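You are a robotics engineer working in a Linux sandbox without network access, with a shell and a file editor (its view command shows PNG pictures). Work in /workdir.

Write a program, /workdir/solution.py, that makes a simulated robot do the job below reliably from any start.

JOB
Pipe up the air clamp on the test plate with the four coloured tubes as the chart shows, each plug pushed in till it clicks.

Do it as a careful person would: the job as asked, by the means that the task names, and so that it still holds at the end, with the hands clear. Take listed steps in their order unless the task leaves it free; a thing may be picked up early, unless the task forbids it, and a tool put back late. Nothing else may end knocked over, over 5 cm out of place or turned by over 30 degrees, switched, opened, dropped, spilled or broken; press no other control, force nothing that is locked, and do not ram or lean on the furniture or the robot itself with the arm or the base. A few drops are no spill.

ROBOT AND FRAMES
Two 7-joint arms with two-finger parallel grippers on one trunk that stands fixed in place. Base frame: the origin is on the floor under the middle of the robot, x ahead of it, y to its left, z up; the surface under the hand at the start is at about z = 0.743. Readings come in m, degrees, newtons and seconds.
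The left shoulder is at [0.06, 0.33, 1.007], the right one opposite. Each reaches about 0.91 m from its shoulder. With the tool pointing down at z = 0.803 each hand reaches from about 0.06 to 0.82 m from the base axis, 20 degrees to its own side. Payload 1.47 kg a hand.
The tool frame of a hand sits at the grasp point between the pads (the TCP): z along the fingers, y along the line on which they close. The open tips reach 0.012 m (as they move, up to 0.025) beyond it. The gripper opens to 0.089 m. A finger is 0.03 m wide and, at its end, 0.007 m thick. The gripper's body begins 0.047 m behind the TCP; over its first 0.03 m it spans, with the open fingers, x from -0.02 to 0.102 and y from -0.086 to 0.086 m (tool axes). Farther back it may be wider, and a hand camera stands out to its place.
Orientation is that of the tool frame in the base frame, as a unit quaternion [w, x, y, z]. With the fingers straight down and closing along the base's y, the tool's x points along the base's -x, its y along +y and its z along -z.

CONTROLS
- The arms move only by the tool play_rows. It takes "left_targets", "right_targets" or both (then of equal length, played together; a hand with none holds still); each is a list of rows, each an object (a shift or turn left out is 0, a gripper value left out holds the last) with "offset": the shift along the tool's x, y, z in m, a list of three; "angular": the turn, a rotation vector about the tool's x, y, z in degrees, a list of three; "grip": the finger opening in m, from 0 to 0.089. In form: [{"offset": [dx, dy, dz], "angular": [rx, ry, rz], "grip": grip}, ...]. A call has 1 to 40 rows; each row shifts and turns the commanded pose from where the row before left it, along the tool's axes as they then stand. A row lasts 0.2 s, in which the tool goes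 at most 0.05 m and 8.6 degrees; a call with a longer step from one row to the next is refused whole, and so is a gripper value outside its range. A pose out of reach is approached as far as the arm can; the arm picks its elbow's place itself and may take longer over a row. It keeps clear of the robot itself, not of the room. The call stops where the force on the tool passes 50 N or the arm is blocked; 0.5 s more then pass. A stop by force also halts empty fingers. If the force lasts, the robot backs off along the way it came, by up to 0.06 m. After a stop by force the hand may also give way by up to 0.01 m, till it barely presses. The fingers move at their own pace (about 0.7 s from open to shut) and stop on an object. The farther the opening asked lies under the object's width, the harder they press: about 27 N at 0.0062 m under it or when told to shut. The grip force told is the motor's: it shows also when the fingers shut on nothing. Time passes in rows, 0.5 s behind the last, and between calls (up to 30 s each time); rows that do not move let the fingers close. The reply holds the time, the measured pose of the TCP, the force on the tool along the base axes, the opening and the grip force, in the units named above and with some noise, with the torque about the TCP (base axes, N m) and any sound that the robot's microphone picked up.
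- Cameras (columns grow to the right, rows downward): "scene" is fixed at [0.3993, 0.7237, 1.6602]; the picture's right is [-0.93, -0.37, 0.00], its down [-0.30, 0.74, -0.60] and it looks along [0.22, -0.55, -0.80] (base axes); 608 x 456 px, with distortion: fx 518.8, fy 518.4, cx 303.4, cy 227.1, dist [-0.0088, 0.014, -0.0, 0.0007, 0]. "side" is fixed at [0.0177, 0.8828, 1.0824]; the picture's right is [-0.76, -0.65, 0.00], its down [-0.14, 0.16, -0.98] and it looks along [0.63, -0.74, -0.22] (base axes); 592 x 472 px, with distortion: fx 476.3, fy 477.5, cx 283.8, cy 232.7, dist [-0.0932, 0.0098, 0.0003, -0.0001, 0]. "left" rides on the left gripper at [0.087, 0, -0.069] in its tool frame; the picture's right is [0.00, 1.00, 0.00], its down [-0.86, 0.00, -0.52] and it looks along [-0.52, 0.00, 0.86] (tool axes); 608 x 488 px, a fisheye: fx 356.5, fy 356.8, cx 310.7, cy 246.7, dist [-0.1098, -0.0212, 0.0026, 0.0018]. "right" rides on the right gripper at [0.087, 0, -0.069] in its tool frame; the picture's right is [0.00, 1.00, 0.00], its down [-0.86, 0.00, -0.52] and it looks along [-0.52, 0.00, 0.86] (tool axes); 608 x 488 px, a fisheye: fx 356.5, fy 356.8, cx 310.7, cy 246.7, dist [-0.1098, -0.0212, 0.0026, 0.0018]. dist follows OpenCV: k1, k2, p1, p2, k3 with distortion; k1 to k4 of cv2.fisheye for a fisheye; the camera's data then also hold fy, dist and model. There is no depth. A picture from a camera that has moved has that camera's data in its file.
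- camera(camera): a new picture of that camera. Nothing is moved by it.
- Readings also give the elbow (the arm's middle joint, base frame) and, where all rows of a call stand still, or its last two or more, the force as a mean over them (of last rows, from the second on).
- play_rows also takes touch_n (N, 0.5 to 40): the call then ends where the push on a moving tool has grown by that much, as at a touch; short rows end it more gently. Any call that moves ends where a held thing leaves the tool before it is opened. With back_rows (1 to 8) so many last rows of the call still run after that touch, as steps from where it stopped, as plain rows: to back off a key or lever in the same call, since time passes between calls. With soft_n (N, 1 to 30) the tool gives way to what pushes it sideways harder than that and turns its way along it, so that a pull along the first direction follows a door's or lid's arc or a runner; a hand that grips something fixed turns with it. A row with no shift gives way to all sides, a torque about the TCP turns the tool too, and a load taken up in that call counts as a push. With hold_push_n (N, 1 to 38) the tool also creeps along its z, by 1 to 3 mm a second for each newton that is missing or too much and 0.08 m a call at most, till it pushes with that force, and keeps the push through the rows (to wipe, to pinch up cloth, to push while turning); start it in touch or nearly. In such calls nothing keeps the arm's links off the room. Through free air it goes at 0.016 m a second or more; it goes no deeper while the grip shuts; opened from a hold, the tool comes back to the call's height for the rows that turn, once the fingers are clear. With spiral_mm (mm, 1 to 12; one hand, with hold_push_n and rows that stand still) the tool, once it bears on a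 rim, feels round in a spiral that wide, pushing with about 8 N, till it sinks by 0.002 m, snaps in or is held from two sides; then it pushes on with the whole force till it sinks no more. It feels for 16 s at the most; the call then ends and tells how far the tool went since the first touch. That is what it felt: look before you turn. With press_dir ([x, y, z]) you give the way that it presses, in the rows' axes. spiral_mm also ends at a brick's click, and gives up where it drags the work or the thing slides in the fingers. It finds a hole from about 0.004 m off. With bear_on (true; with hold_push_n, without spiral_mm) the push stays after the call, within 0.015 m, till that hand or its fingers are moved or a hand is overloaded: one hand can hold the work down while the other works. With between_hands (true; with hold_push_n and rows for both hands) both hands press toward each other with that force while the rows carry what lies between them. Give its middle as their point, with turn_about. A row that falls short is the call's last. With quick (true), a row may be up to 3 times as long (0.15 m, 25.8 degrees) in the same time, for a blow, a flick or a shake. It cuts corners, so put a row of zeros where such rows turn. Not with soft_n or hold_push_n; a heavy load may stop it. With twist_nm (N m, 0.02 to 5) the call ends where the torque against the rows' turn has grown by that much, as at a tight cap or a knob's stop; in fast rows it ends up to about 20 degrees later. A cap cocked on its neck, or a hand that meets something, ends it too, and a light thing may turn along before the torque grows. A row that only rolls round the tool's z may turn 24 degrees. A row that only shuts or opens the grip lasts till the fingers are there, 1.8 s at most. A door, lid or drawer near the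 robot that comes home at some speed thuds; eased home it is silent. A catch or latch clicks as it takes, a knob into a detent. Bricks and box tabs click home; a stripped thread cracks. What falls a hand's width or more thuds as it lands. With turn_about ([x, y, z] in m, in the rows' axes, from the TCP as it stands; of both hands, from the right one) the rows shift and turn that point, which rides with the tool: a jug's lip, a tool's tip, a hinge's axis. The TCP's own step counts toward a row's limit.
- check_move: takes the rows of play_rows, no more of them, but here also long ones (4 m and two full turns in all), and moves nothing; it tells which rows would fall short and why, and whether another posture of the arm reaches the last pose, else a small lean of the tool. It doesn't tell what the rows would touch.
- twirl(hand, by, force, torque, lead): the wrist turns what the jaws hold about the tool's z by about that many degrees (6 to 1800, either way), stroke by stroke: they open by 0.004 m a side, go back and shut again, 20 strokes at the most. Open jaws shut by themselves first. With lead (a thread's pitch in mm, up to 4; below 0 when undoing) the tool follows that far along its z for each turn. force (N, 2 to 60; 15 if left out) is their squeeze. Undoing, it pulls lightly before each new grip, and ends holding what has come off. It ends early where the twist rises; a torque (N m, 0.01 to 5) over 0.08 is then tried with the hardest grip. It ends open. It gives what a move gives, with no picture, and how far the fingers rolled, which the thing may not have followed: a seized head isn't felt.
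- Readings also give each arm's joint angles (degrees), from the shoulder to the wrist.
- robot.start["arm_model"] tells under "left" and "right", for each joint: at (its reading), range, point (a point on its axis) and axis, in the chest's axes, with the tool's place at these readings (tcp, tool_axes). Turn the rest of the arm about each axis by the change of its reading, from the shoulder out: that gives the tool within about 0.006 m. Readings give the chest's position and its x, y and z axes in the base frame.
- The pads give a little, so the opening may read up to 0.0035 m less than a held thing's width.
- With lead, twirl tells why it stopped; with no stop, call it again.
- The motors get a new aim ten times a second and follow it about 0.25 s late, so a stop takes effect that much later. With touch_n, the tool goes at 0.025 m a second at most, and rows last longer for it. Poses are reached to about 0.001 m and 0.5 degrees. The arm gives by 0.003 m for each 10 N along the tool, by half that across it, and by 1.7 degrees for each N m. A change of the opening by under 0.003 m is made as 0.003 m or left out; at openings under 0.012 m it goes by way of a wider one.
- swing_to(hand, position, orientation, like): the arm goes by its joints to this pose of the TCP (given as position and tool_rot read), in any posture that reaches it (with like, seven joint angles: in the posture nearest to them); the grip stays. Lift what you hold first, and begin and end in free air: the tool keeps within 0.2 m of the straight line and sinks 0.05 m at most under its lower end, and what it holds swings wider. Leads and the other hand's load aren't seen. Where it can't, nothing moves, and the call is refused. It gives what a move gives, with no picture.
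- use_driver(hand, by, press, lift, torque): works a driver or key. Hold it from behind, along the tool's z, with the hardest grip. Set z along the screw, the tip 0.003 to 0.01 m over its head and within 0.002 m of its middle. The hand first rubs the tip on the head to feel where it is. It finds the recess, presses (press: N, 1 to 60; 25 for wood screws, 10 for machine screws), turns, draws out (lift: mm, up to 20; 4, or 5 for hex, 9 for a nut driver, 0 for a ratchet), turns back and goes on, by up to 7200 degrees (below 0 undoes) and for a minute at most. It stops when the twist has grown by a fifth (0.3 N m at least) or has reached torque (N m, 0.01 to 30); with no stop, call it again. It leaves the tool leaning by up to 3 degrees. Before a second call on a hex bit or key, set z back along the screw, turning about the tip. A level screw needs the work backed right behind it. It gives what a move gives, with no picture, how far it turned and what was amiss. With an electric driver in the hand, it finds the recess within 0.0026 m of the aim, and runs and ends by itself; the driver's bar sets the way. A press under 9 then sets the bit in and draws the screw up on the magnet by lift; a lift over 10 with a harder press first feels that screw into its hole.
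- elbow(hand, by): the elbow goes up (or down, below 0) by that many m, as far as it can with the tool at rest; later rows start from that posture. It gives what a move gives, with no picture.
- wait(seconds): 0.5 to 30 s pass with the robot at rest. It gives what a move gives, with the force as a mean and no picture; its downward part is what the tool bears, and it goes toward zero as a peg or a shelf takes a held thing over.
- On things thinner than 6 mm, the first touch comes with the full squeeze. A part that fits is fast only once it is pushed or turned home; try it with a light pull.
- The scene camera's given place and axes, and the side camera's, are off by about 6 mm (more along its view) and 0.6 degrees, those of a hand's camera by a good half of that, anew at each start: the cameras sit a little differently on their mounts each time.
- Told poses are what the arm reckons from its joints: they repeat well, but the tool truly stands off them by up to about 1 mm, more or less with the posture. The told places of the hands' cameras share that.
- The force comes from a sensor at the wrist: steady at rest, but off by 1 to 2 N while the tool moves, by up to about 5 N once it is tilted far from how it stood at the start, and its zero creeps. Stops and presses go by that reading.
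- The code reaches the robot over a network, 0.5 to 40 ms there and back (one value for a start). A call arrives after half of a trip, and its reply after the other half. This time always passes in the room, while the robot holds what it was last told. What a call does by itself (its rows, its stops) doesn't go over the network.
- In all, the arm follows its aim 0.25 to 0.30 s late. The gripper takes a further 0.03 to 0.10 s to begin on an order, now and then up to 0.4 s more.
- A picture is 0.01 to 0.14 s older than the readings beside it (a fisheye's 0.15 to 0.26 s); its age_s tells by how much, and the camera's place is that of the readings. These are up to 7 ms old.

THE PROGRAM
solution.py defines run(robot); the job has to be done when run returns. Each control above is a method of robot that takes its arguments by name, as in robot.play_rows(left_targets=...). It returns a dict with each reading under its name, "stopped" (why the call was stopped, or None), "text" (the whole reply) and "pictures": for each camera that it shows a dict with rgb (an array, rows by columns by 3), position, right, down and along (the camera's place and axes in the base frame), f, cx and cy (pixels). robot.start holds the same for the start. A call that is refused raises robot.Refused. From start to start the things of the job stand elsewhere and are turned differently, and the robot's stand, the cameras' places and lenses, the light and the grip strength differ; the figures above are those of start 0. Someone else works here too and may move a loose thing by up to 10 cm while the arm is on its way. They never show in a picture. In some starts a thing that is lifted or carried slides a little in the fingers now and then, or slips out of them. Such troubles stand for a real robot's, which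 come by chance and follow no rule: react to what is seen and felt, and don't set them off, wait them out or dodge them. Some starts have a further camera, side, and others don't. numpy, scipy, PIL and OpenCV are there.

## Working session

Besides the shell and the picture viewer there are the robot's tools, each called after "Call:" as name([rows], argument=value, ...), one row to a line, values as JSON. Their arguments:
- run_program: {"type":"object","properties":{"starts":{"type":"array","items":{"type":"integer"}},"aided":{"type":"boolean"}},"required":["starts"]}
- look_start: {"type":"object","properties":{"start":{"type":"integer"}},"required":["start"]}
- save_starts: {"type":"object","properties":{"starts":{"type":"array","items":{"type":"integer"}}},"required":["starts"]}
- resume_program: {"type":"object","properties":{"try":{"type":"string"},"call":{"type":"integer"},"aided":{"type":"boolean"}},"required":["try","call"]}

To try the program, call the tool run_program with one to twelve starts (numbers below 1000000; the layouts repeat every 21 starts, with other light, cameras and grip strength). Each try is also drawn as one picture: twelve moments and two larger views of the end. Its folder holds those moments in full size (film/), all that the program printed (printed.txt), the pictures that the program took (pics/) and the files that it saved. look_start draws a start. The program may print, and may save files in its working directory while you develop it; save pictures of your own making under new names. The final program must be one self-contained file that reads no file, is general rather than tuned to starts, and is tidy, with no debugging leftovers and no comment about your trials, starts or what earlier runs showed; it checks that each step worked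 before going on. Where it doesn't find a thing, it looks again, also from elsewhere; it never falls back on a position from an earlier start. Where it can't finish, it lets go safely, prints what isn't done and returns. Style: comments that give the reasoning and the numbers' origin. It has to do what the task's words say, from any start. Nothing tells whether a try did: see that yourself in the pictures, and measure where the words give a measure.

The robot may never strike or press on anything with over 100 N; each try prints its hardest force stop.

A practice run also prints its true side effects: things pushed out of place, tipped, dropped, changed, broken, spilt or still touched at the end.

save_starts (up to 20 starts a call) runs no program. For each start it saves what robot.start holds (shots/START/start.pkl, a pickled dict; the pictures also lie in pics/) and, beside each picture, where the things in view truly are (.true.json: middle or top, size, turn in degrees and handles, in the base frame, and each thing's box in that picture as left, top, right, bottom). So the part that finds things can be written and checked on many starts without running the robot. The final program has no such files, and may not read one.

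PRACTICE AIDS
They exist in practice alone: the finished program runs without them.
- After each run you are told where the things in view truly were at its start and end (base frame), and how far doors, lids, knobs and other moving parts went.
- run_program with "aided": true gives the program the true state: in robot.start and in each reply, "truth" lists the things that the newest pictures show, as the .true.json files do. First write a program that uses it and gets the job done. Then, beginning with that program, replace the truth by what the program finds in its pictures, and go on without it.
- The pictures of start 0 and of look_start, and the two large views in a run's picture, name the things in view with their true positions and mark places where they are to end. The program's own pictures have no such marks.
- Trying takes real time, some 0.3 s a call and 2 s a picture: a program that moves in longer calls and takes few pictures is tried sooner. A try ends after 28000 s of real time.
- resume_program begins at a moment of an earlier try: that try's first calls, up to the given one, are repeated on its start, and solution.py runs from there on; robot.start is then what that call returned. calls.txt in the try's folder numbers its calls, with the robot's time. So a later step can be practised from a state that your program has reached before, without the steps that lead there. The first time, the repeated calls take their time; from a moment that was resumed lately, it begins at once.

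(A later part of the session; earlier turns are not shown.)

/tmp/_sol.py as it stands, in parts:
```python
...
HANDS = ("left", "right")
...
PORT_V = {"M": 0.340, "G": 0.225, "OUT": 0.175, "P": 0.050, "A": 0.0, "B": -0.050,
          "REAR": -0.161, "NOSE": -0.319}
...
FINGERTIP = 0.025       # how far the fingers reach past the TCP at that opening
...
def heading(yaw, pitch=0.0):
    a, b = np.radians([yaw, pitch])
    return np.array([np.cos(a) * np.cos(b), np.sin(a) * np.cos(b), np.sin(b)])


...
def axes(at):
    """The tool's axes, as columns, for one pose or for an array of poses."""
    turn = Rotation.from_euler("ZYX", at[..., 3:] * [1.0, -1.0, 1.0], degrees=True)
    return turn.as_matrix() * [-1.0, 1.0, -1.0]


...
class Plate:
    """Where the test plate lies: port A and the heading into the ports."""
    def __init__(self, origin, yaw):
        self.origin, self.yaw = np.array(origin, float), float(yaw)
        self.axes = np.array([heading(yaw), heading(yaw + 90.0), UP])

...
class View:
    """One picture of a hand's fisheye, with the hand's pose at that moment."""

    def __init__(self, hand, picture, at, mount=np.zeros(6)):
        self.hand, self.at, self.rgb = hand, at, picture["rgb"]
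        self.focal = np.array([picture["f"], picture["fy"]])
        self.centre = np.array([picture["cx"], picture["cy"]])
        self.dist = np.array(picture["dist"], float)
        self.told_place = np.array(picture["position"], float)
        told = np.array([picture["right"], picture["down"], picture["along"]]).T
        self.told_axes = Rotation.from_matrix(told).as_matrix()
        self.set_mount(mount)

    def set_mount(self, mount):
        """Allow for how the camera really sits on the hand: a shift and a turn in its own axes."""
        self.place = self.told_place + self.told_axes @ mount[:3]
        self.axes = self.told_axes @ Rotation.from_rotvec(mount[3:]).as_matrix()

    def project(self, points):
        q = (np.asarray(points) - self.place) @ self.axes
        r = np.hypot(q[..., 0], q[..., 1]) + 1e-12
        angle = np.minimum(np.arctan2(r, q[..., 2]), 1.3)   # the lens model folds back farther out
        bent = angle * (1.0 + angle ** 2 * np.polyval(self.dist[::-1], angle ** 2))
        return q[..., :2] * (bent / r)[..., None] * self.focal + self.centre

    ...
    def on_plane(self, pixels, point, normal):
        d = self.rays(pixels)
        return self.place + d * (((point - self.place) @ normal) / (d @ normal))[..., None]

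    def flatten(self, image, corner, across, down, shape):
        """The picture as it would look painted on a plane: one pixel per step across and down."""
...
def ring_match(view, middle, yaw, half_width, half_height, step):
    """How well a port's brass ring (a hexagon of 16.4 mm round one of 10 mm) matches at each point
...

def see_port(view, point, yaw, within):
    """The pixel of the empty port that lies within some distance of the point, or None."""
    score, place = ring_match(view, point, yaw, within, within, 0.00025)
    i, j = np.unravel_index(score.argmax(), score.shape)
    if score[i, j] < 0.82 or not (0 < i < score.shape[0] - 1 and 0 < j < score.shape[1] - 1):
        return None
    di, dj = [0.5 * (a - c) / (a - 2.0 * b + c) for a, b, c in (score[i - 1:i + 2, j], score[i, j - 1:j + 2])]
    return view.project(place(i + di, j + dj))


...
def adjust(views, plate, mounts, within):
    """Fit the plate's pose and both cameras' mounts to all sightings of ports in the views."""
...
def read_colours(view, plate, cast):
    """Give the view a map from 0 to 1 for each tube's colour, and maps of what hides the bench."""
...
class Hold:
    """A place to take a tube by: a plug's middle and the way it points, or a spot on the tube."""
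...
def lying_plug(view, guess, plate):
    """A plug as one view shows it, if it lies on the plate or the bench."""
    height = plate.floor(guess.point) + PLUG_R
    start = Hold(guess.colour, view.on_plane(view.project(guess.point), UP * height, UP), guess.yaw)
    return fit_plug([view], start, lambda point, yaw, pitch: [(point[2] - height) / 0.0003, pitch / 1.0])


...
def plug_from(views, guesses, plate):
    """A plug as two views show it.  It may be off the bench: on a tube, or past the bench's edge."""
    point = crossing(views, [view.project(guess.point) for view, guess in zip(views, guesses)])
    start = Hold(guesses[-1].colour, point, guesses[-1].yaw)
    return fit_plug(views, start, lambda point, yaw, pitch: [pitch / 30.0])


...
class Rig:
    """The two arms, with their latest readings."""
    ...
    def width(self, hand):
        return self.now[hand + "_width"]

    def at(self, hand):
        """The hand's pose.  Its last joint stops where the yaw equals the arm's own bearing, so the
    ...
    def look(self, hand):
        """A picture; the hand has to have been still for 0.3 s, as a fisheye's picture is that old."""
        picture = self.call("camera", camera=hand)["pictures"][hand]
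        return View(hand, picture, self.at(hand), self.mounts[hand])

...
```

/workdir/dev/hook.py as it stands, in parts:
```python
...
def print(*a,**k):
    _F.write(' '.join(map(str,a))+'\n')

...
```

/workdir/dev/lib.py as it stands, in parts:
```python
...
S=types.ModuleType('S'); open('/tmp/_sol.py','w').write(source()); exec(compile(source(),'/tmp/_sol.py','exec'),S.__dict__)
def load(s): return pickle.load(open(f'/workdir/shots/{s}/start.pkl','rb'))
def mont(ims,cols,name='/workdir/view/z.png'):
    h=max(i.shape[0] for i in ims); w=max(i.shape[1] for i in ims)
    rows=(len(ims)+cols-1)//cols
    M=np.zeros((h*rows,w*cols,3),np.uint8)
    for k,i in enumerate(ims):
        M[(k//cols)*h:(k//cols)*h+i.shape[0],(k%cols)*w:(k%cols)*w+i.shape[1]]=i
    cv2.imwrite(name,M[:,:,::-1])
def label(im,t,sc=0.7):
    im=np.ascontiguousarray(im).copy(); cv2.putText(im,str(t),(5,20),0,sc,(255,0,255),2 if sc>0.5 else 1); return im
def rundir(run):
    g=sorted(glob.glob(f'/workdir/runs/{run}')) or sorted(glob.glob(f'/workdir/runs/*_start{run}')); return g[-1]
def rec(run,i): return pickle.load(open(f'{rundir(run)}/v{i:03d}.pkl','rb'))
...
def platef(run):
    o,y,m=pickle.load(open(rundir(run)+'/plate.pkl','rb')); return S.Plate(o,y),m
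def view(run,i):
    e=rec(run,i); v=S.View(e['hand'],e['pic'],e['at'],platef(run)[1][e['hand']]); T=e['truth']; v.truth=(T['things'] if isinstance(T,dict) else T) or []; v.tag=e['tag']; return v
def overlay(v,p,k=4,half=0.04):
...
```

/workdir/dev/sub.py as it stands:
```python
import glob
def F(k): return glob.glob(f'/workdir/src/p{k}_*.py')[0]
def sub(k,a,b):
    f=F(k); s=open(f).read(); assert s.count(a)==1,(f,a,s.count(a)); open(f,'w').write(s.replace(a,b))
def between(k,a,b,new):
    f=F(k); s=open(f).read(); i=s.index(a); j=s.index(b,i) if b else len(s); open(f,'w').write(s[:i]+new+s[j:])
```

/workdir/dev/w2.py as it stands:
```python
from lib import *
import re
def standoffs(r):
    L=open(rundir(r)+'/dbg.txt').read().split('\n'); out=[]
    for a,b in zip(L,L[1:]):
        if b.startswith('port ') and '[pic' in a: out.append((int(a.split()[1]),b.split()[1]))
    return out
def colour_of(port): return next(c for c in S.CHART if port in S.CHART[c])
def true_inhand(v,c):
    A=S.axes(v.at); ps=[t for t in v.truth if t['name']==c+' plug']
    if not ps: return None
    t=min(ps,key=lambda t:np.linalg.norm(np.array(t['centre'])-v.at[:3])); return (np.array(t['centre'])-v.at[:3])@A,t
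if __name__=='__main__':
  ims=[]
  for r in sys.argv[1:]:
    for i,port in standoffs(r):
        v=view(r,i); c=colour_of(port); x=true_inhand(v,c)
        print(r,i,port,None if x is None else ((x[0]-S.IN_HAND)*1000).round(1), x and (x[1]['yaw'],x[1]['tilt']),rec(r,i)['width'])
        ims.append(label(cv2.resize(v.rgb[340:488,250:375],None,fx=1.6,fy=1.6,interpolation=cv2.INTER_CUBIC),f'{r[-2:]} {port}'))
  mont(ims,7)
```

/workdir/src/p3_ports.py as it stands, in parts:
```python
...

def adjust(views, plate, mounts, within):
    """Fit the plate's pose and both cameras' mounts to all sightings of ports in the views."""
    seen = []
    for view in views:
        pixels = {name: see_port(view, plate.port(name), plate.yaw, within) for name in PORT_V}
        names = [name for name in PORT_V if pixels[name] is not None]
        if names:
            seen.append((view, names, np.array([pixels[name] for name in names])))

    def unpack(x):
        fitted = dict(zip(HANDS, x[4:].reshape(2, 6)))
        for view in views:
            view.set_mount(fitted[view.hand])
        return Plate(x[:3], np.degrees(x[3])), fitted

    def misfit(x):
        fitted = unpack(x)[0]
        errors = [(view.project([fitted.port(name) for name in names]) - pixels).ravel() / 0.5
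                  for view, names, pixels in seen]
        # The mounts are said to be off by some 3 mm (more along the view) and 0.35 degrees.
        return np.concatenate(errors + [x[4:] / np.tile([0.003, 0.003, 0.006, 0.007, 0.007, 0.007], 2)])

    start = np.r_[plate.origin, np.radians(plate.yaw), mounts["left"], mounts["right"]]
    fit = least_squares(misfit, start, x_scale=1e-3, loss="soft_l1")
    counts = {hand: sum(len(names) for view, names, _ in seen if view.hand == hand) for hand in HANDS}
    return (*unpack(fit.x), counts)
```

View /workdir/view/z.png

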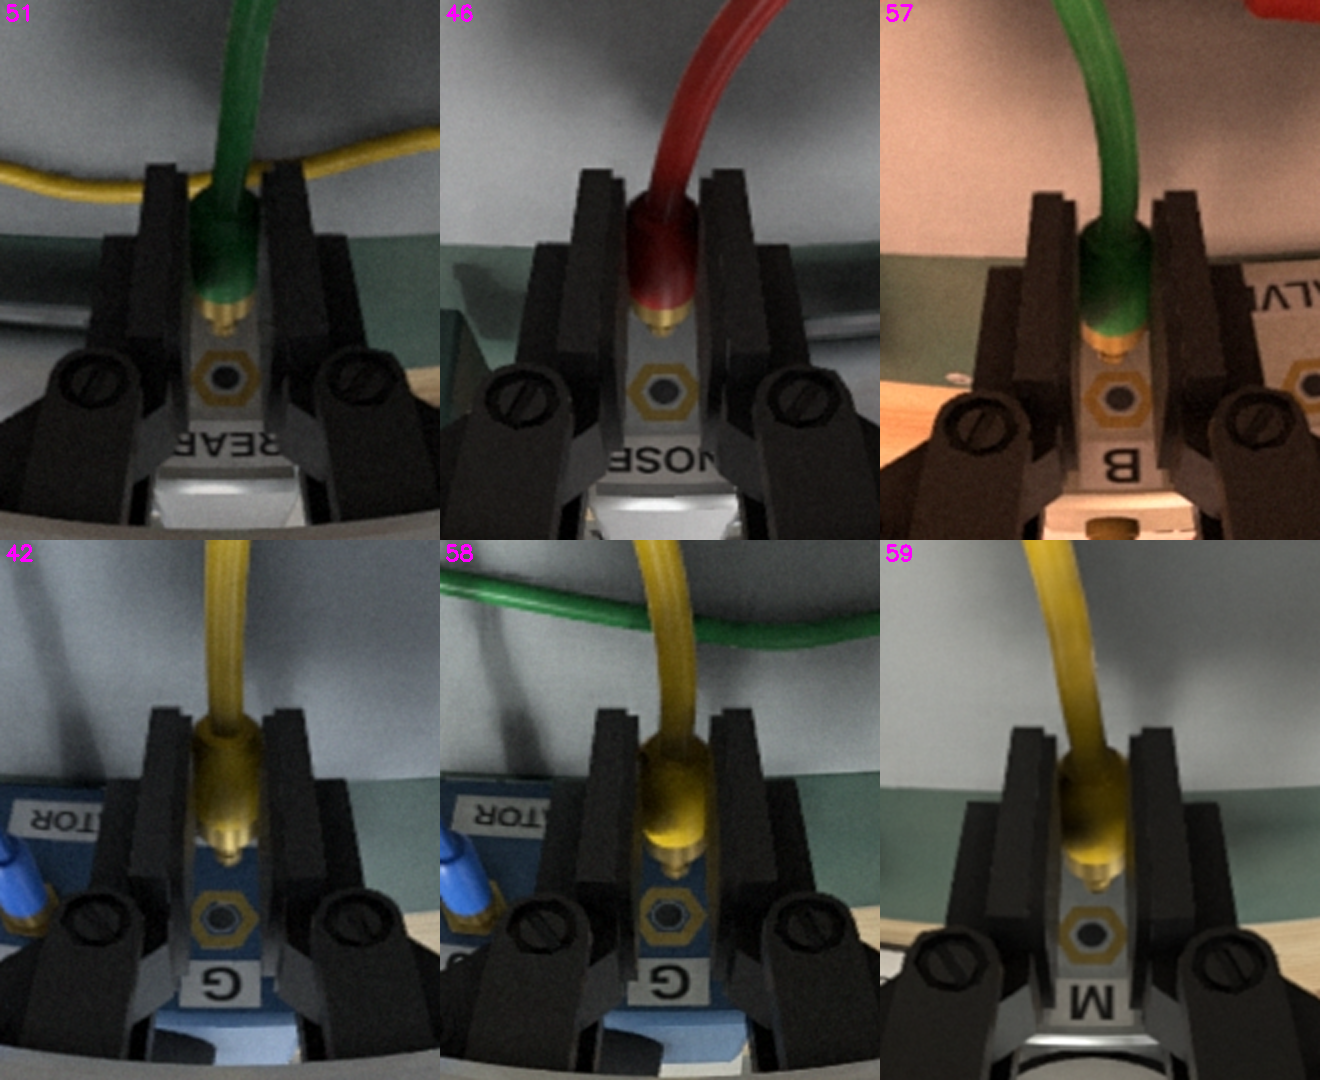

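```bash
cd /workdir/dev; python3 - <<'EOF'
from lib import *
ims=[]
for r,i in (('014_start58',11),('014_start51',11),('014_start57',17),('014_start42',13)):
    v=view(r,i); w=rec(r,i)['width']; k=5
    A=S.axes(v.at); c=v.project(v.at[:3]+A@[0.016,0,0.02])
    M=np.array([[k,0,400-k*c[0]],[0,k,130-k*c[1]]]); im=cv2.warpAffine(v.rgb,M,(800,400),flags=cv2.INTER_CUBIC)
    im=(255*(im/255.)**0.6).astype(np.uint8)
    for s in (1,-1):
        for x in (0.016,-0.016):
          for y in (w/2,w/2+0.007):
            p=v.project(v.at[:3]+A@[x,s*y,0.025])*k+M[:,2]; cv2.circle(im,tuple(p.round().astype(int).tolist()),3,(255,0,255),-1)
    ims.append(label(im,f'{r[-2:]} {v.hand} {w}'))
mont(ims,2)
EOF
```

```text
(no output)
```

View /workdir/view/z.png

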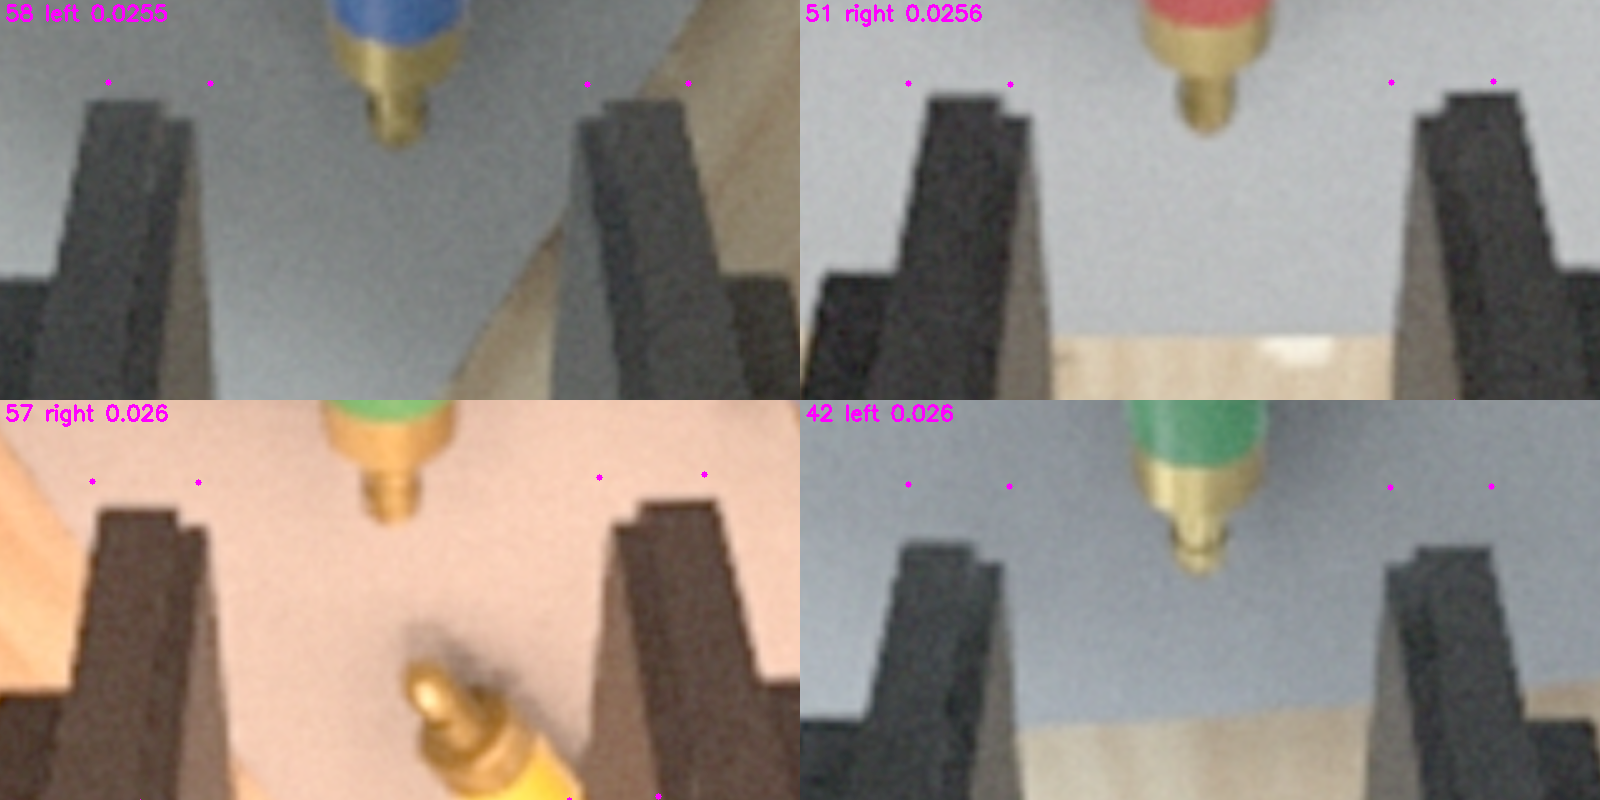

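```bash
cd /workdir/dev; python3 - <<'EOF'
from sub import *
sub(2,'''    def __init__(self, hand, picture, at, mount=np.zeros(6)):
        self.hand, self.at, self.rgb = hand, at, picture["rgb"]''','''    def __init__(self, hand, picture, at, opening, mount):
        self.hand, self.at, self.opening, self.rgb = hand, at, opening, picture["rgb"]''')
sub(6,'View(hand, picture, self.at(hand), self.mounts[hand])','View(hand, picture, self.at(hand), self.width(hand), self.mounts[hand])')
sub(3,'''def see_port(view, point, yaw, within):
    """The pixel of the empty port that lies within some distance of the point, or None."""
    score, place = ring_match(view, point, yaw, within, within, 0.00025)
    i, j = np.unravel_index(score.argmax(), score.shape)
    if score[i, j] < 0.82 or not (0 < i < score.shape[0] - 1 and 0 < j < score.shape[1] - 1):
        return None
    di, dj = [0.5 * (a - c) / (a - 2.0 * b + c) for a, b, c in (score[i - 1:i + 2, j], score[i, j - 1:j + 2])]
    return view.project(place(i + di, j + dj))
''','''def peak(score):
    """The highest score and its row and column, to a fraction; the score is 0 if it lies on the border."""
    i, j = np.unravel_index(score.argmax(), score.shape)
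    if not (0 < i < score.shape[0] - 1 and 0 < j < score.shape[1] - 1):
        return 0.0, i, j
    di, dj = [0.5 * (a - c) / (a - 2.0 * b + c) for a, b, c in (score[i - 1:i + 2, j], score[i, j - 1:j + 2])]
    return score[i, j], i + di, j + dj


def see_port(view, point, yaw, within):
    """The pixel of the empty port that lies within some distance of the point, or None."""
    score, place = ring_match(view, point, yaw, within, within, 0.00025)
    best, i, j = peak(score)
    return view.project(place(i, j)) if best > 0.82 else None


def see_fingertip(view, side):
    """Find a black fingertip on the plane of its face that is turned to the camera.  Gives the score,
    the corner between its pad's face and its end, and that corner's pixel."""
    step, x, y, z = 0.00025, *axes(view.at).T
    corner = view.at[:3] + 0.016 * x + side * view.opening / 2.0 * y + FINGERTIP * z
    along, out = np.mgrid[-28:29, -14:43] * step
    finger = ((out > 0.002) & (out < 0.007) & (along < 0.0)) | ((out > 0.0) & (out < 0.004) & (along < -0.0025))
    pattern = cv2.GaussianBlur(1.0 - finger.astype(np.float32), (0, 0), 1.5)
    across, down, slack = side * y * step, z * step, 72        # it may be 18 mm off on this slanting plane
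    patch = view.flatten(np.log(view.rgb.astype(np.float32).sum(2) + 60.0), corner - (14 + slack) * across
                         - (28 + slack) * down, across, down, (57 + 2 * slack, 57 + 2 * slack))
    best, i, j = peak(cv2.matchTemplate(patch, pattern, cv2.TM_CCOEFF_NORMED))
    return best, corner, view.project(corner + (j - slack) * across + (i - slack) * down)
''')
s=open('lib.py').read().replace("e['at'],platef(run)[1][e['hand']])","e['at'],e['width'],platef(run)[1][e['hand']])"); open('lib.py','w').write(s)
EOF
cat > x1.py <<'EOF'
from lib import *
runs=[os.path.basename(g) for g in sorted(glob.glob('/workdir/runs/01[01]_start*'))]
E=[]
for r in runs:
    for h in (0,1):
        V=[view(r,i) for i in range(h,8,2)]; out=[]
        for s in (1,-1):
            R=[S.see_fingertip(v,s) for v in V]; k=int(np.argmax([x[0] for x in R])); v=V[k]; A=S.axes(v.at)
            d=(v.on_plane(R[k][2],R[k][1],A[:,0])-R[k][1])@A*1000; out.append(d[1:])
            good=np.array([x[2] for x in R if x[0]>0.88])
            print(r[-2:],h,s,np.round([x[0] for x in R],2),d[1:].round(1),np.ptp(good,axis=0).round(1) if len(good) else None,end=' | ')
        print(); E.append(np.r_[(out[0]+out[1])/2,out[0]-out[1]])
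print(np.mean(E,0),np.std(E,0))
EOF
python3 x1.py
```

```text
42 0 1 [0.77 0.74 0.74 0.97] [ 1.4 -4.9] [0. 0.] | 42 0 -1 [0.81 0.96 0.65 0.86] [ 3.1 -4.2] [0. 0.] | 
42 1 1 [0.81 0.96 0.92 0.72] [ 0.4 -2.5] [0.4 0.5] | 42 1 -1 [0.72 0.65 0.85 0.82] [-0.4 -2. ] None | 
57 0 1 [0.9  0.75 0.78 0.95] [-1.2 -5. ] [0.3 0.5] | 57 0 -1 [0.83 0.97 0.   0.76] [-1.3 -5. ] [0. 0.] | 
57 1 1 [0.   0.98 0.97 0.72] [-1.5 -5.7] [0.1 0.3] | 57 1 -1 [0.85 0.67 0.75 0.8 ] [-0.3 -6.4] None | 
43 0 1 [0.6  0.79 0.83 0.89] [ 1.2 -0.8] [0. 0.] | 43 0 -1 [0.97 0.97 0.68 0.84] [ 1.5 -1.4] [0.1 0. ] | 
43 1 1 [0.9  0.98 0.92 0.72] [ 0.  -2.3] [0.1 0.8] | 43 1 -1 [0.77 0.   0.69 0.73] [ 0.5 -2.9] None | 
44 0 1 [0.87 0.77 0.8  0.93] [ 0.3 -2.3] [0. 0.] | 44 0 -1 [0.67 0.97 0.62 0.8 ] [-0.3 -1.8] [0. 0.] | 
44 1 1 [0.91 0.96 0.92 0.72] [-0.8 -0.9] [0.6 0.8] | 44 1 -1 [0.8  0.67 0.88 0.87] [-0.2 -2.1] None | 
46 0 1 [0.92 0.79 0.74 0.97] [-1.5 -4.9] [0.4 0.9] | 46 0 -1 [0.93 0.81 0.   0.8 ] [-0.6 -5. ] [0. 0.] | 
46 1 1 [0.91 0.97 0.93 0.73] [ 0.2 -7. ] [0.5 0.4] | 46 1 -1 [0.7  0.67 0.85 0.85] [ 1.6 -6.7] None | 
47 0 1 [0.76 0.67 0.88 0.94] [ 1.  -0.5] [0. 0.] | 47 0 -1 [0.82 0.96 0.64 0.76] [ 0.7 -1. ] [0. 0.] | 
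47 1 1 [0.81 0.94 0.91 0.7 ] [-0.4 -0.6] [0.4 0.4] | 47 1 -1 [0.72 0.67 0.87 0.84] [-0.7 -1.3] None | 
50 0 1 [0.84 0.75 0.86 0.98] [-1.9 -4. ] [0. 0.] | 50 0 -1 [0.89 0.89 0.   0.74] [-1.4 -4.1] [0.6 0.8] | 
50 1 1 [0.84 0.93 0.89 0.73] [-0.9 -5.2] [0.4 0.4] | 50 1 -1 [0.84 0.   0.71 0.82] [ 0.4 -3.8] None | 
51 0 1 [0.9  0.68 0.82 0.95] [-1.6 -4.1] [0.2 0.3] | 51 0 -1 [0.73 0.96 0.   0.81] [-0.5 -3.9] [0. 0.] | 
51 1 1 [0.95 0.98 0.93 0.74] [-0.3 -4.4] [0.6 0.4] | 51 1 -1 [0.94 0.65 0.76 0.8 ] [ 0.8 -4.7] [0. 0.] | 
52 0 1 [0.96 0.68 0.8  0.95] [ 1.1 -1.2] [0.  0.1] | 52 0 -1 [0.77 0.94 0.54 0.76] [ 0.6 -1.9] [0. 0.] | 
52 1 1 [0.93 0.96 0.9  0.74] [-0.7 -3.3] [33.9 32.7] | 52 1 -1 [0.97 0.68 0.8  0.76] [-0.4 -3. ] [0. 0.] | 
53 0 1 [0.99 0.78 0.81 0.96] [-3.5 -5.8] [0.1 0.1] | 53 0 -1 [0.75 0.97 0.   0.79] [-2.3 -6. ] [0. 0.] | 
53 1 1 [0.96 0.86 0.87 0.74] [-1.2 -5.6] [0. 0.] | 53 1 -1 [0.97 0.65 0.89 0.87] [ 0.1 -5.9] [0.4 0.1] | 
56 0 1 [0.77 0.7  0.81 0.93] [-0.5 -3. ] [0. 0.] | 56 0 -1 [0.92 0.87 0.65 0.75] [ 1.  -2.8] [0. 0.] | 
56 1 1 [0.81 0.93 0.9  0.74] [ 0.6 -1.9] [0.7 0.5] | 56 1 -1 [0.   0.68 0.87 0.92] [ 0.3 -1.6] [0. 0.] | 
58 0 1 [0.79 0.69 0.76 0.94] [-0.9 -4.7] [0. 0.] | 58 0 -1 [0.98 0.98 0.63 0.78] [ 0.8 -4.4] [0.  0.1] | 
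58 1 1 [0.83 0.98 0.9  0.71] [ 1.8 -4. ] [0.  0.6] | 58 1 -1 [0.71 0.67 0.89 0.83] [ 1.9 -3.1] [0. 0.] | 
59 0 1 [0.75 0.74 0.72 0.97] [ 1.  -3.4] [0. 0.] | 59 0 -1 [0.78 0.97 0.   0.83] [ 2.5 -3.5] [0. 0.] | 
59 1 1 [0.9  0.97 0.94 0.74] [ 1.2 -2.9] [0.2 0.4] | 59 1 -1 [0.84 0.62 0.81 0.78] [ 1.3 -2.7] None | 
62 0 1 [0.91 0.7  0.79 0.95] [ 1.3 -1.8] [0.1 0. ] | 62 0 -1 [0.7  0.95 0.64 0.75] [ 1.1 -2.6] [0. 0.] | 
62 1 1 [0.95 0.92 0.94 0.73] [-1.5 -3.9] [0.5 0.9] | 62 1 -1 [0.96 0.71 0.85 0.84] [-1.1 -4. ] [0. 0.] | 
[ 0.0384 -3.4774 -0.5675  0.0396] [1.1642 1.6463 0.7524 0.5619]
```

```bash
cd /workdir/dev; cat > x2.py <<'EOF'
from lib import *
from scipy.spatial.transform import Rotation
S.FINGERTIP=0.0122
class FR:
    def __init__(s,st): s.start=st
E=[]
for d in sorted(glob.glob('/workdir/shots/*')):
    st=load(os.path.basename(d)); rig=S.Rig(FR(st))
    for h in S.HANDS:
        if h not in st['pictures']: continue
        v=S.View(h,st['pictures'][h],rig.at(h),rig.width(h),np.zeros(6)); A=S.axes(v.at)
        R=[S.see_fingertip(v,s) for s in (1,-1)]
        ds=[(v.on_plane(x[2],x[1],A[:,0])-x[1])@A*1000 for x in R if x[0]>0.85]
        if ds: E.append(np.mean(ds,0)[1:])
E=np.array(E); print(len(E),E.mean(0),np.median(E,0),E.std(0))
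S.FINGERTIP=0.025; E=[]
for r in [os.path.basename(g) for g in sorted(glob.glob('/workdir/runs/01[01]_start*'))]:
    for h in (0,1):
        V=[view(r,i) for i in range(h,8,2)]; out=[]
        for v in V: v.set_mount(np.zeros(6))
        for s in (1,-1):
            R=[S.see_fingertip(v,s) for v in V]; k=int(np.argmax([x[0] for x in R])); v=V[k]; A=S.axes(v.at)
            out.append(((v.on_plane(R[k][2],R[k][1],A[:,0])-R[k][1])@A*1000)[1:])
        E.append(np.mean(out,0))
E=np.array(E); print(len(E),E.mean(0),np.median(E,0),E.std(0))
M=np.array([platef(os.path.basename(g))[1][h] for g in sorted(glob.glob('/workdir/runs/01[01]_start*')) for h in S.HANDS])*1000; print(M.mean(0),M.std(0))
EOF
python3 x2.py; ls ../shots | wc -l
```

```text
26 [-0.3569 -2.7922] [-0.7448 -2.6529] [3.4559 3.3545]
28 [-0.0689 -2.608 ] [ 0.1785 -2.2279] [2.4201 3.1812]
[ 0.0023  0.5754  0.2616  0.363   0.887  -0.6369] [1.9956 2.2583 3.65   3.5741 4.5873 4.5727]
40
```

```bash
cd /workdir/dev; python3 - <<'EOF'
from sub import *
sub(3,"corner = view.at[:3] + 0.016 * x + side * view.opening / 2.0 * y + FINGERTIP * z","corner = view.at[:3] + 0.015 * x + side * view.opening / 2.0 * y + 0.0235 * z")
between(3,'def adjust(',None,'''def adjust(views, plate, mounts, within):
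    """Fit the plate's pose and both cameras' mounts to all sightings of ports in the views, and to the
    clearest sighting of each fingertip, which ties a camera to its hand just where the plugs are held."""
    ports, fingertips = [], []
    for view in views:
        pixels = {name: see_port(view, plate.port(name), plate.yaw, within) for name in PORT_V}
        names = [name for name in PORT_V if pixels[name] is not None]
        if names:
            ports.append((view, names, np.array([pixels[name] for name in names])))
    for hand, side in itertools.product(HANDS, (1.0, -1.0)):
        score, corner, pixel, view = max(((*see_fingertip(view, side), view) for view in views if view.hand == hand),
                                         key=lambda sighting: sighting[0])
        if score > 0.85:
            fingertips.append((view, corner, pixel))

    def unpack(x):
        fitted = dict(zip(HANDS, x[4:].reshape(2, 6)))
        for view in views:
            view.set_mount(fitted[view.hand])
        return Plate(x[:3], np.degrees(x[3])), fitted

    def misfit(x):
        # Each error is divided by its likely size.  The arm's told pose is off by up to 1 mm, or 2 pixels
        # at a port; a mount is off by some 3 mm (more along the view) and 0.35 degrees.
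        fitted = unpack(x)[0]
        errors = [(view.project([fitted.port(name) for name in names]) - pixels).ravel() / SP for view, names, pixels in ports]
        errors += [(view.project(corner) - pixel) / SF for view, corner, pixel in fingertips]
        return np.concatenate(errors + [x[4:] / np.tile([0.003, 0.003, 0.005, 0.006, 0.006, 0.006], 2)])

    start = np.r_[plate.origin, np.radians(plate.yaw), mounts["left"], mounts["right"]]
    fit = least_squares(misfit, start, x_scale=1e-3, loss="soft_l1", f_scale=2.0)
    counts = {hand: sum(len(names) for view, names, _ in ports if view.hand == hand) for hand in HANDS}
    return (*unpack(fit.x), counts)
''')
EOF
cat > x3.py <<'EOF'
from w2 import *
from multiprocessing import Pool
def one(a):
    r,sp,sf=a; S.SP,S.SF=sp,sf
    pl,m=platef(r); V=[view(r,i) for i in range(8)]+[view(r,i-1) for i,_ in standoffs(r)][:0]
    H=[view(r,i-1) for i,_ in standoffs(r)]
    hv=[next(v for v in H if v.hand==h) for h in S.HANDS if any(v.hand==h for v in H)]
    sp0=S.see_port; S.see_port=lambda v,*a: None if v in hv else sp0(v,*a)
    pl2,m2,_=S.adjust(V+hv,pl,m,0.005); S.see_port=sp0
    casts=pickle.load(open(rundir(r)+'/casts.pkl','rb')); T=np.round((pl.origin-[0.01,0,0.04])/0.05)*0.05+[0.01,0,0.04]
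    out=[]; holes=[]
    for i,port in standoffs(r):
        W=[view(r,i-2),view(r,i-1),view(r,i)]; c=colour_of(port)
        for v in W: v.set_mount(m2[v.hand]); S.read_colours(v,pl2,casts[v.hand])
        t=true_inhand(W[1],c)
        if t is None: continue
        P=np.array(t[1]['centre']); g=S.Hold(c,P,W[1].at[3]); p=S.plug_from(W[:2],[g,g],pl2)
        d=p.point-P; l=S.lying_plug(W[1],g,pl2).point-P if t[1]['tilt']==90 else np.full(3,np.nan)
        out.append([d@S.heading(p.yaw),d@S.heading(p.yaw+90),d[2],l@S.heading(p.yaw),l[2]])
        px=S.see_port(W[2],pl2.port(port),pl2.yaw,0.006)
        if px is not None: holes.append(W[2].on_plane(px,pl2.port(port),pl2.axes[0])-T-[0,S.PORT_V[port],0])
    return (pl2.origin-T)*1000,np.array(out)*1000,np.array(holes)*1000
runs=[os.path.basename(g) for g in sorted(glob.glob('/workdir/runs/01[24]_start*'))]
if __name__=='__main__':
  for sp,sf in eval(sys.argv[1]):
    R=Pool(os.cpu_count()).map(one,[(r,sp,sf) for r in runs])
    A=np.array([x[0] for x in R]); B=np.vstack([x[1] for x in R]); C=np.vstack([x[2] for x in R])
    print(sp,sf,'plate',A.mean(0).round(1),A.std(0).round(1),'plug',np.nanmean(B,0).round(1),np.nanstd(B,0).round(1),'hole',C.mean(0).round(1),C.std(0).round(1))
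EOF
nproc; time python3 x3.py "[(0.5,1000),(0.5,0.15),(1.5,0.4),(3,0.4)]"
```

```text
2
0.5 1000 plate [ 0.2  0.1 -0.2] [0.9 0.9 0.6] plug [-1.   0.2 -0.1  0.2 -1.1] [1.3 1.1 1.5 1.4 0.8] hole [0.2 0.4 0.2] [1.  1.2 1.3]
0.5 0.15 plate [ 0.1 -0.  -0.3] [1.1 1.1 0.6] plug [-1.3 -0.1 -0.1  0.1 -1.2] [1.4 1.  1.3 1.3 0.8] hole [0.1 0.1 0.1] [1.2 1.4 1. ]
1.5 0.4 plate [ 0.1  0.1 -0.4] [1.3 1.2 0.9] plug [-1.2 -0.1 -0.2  0.2 -1.3] [1.8 1.  1.7 1.5 1. ] hole [ 0.1  0.1 -0. ] [1.5 1.4 1.3]
3 0.4 plate [ 0.4  0.3 -0.6] [1.9 1.5 1.5] plug [-0.8 -0.1 -0.6  0.5 -1.5] [3.  1.1 3.1 2.  1.5] hole [ 0.4  0.1 -0.3] [2.2 1.4 2.3]
real	0m53.690s
user	1m41.600s
sys	0m1.371s
```

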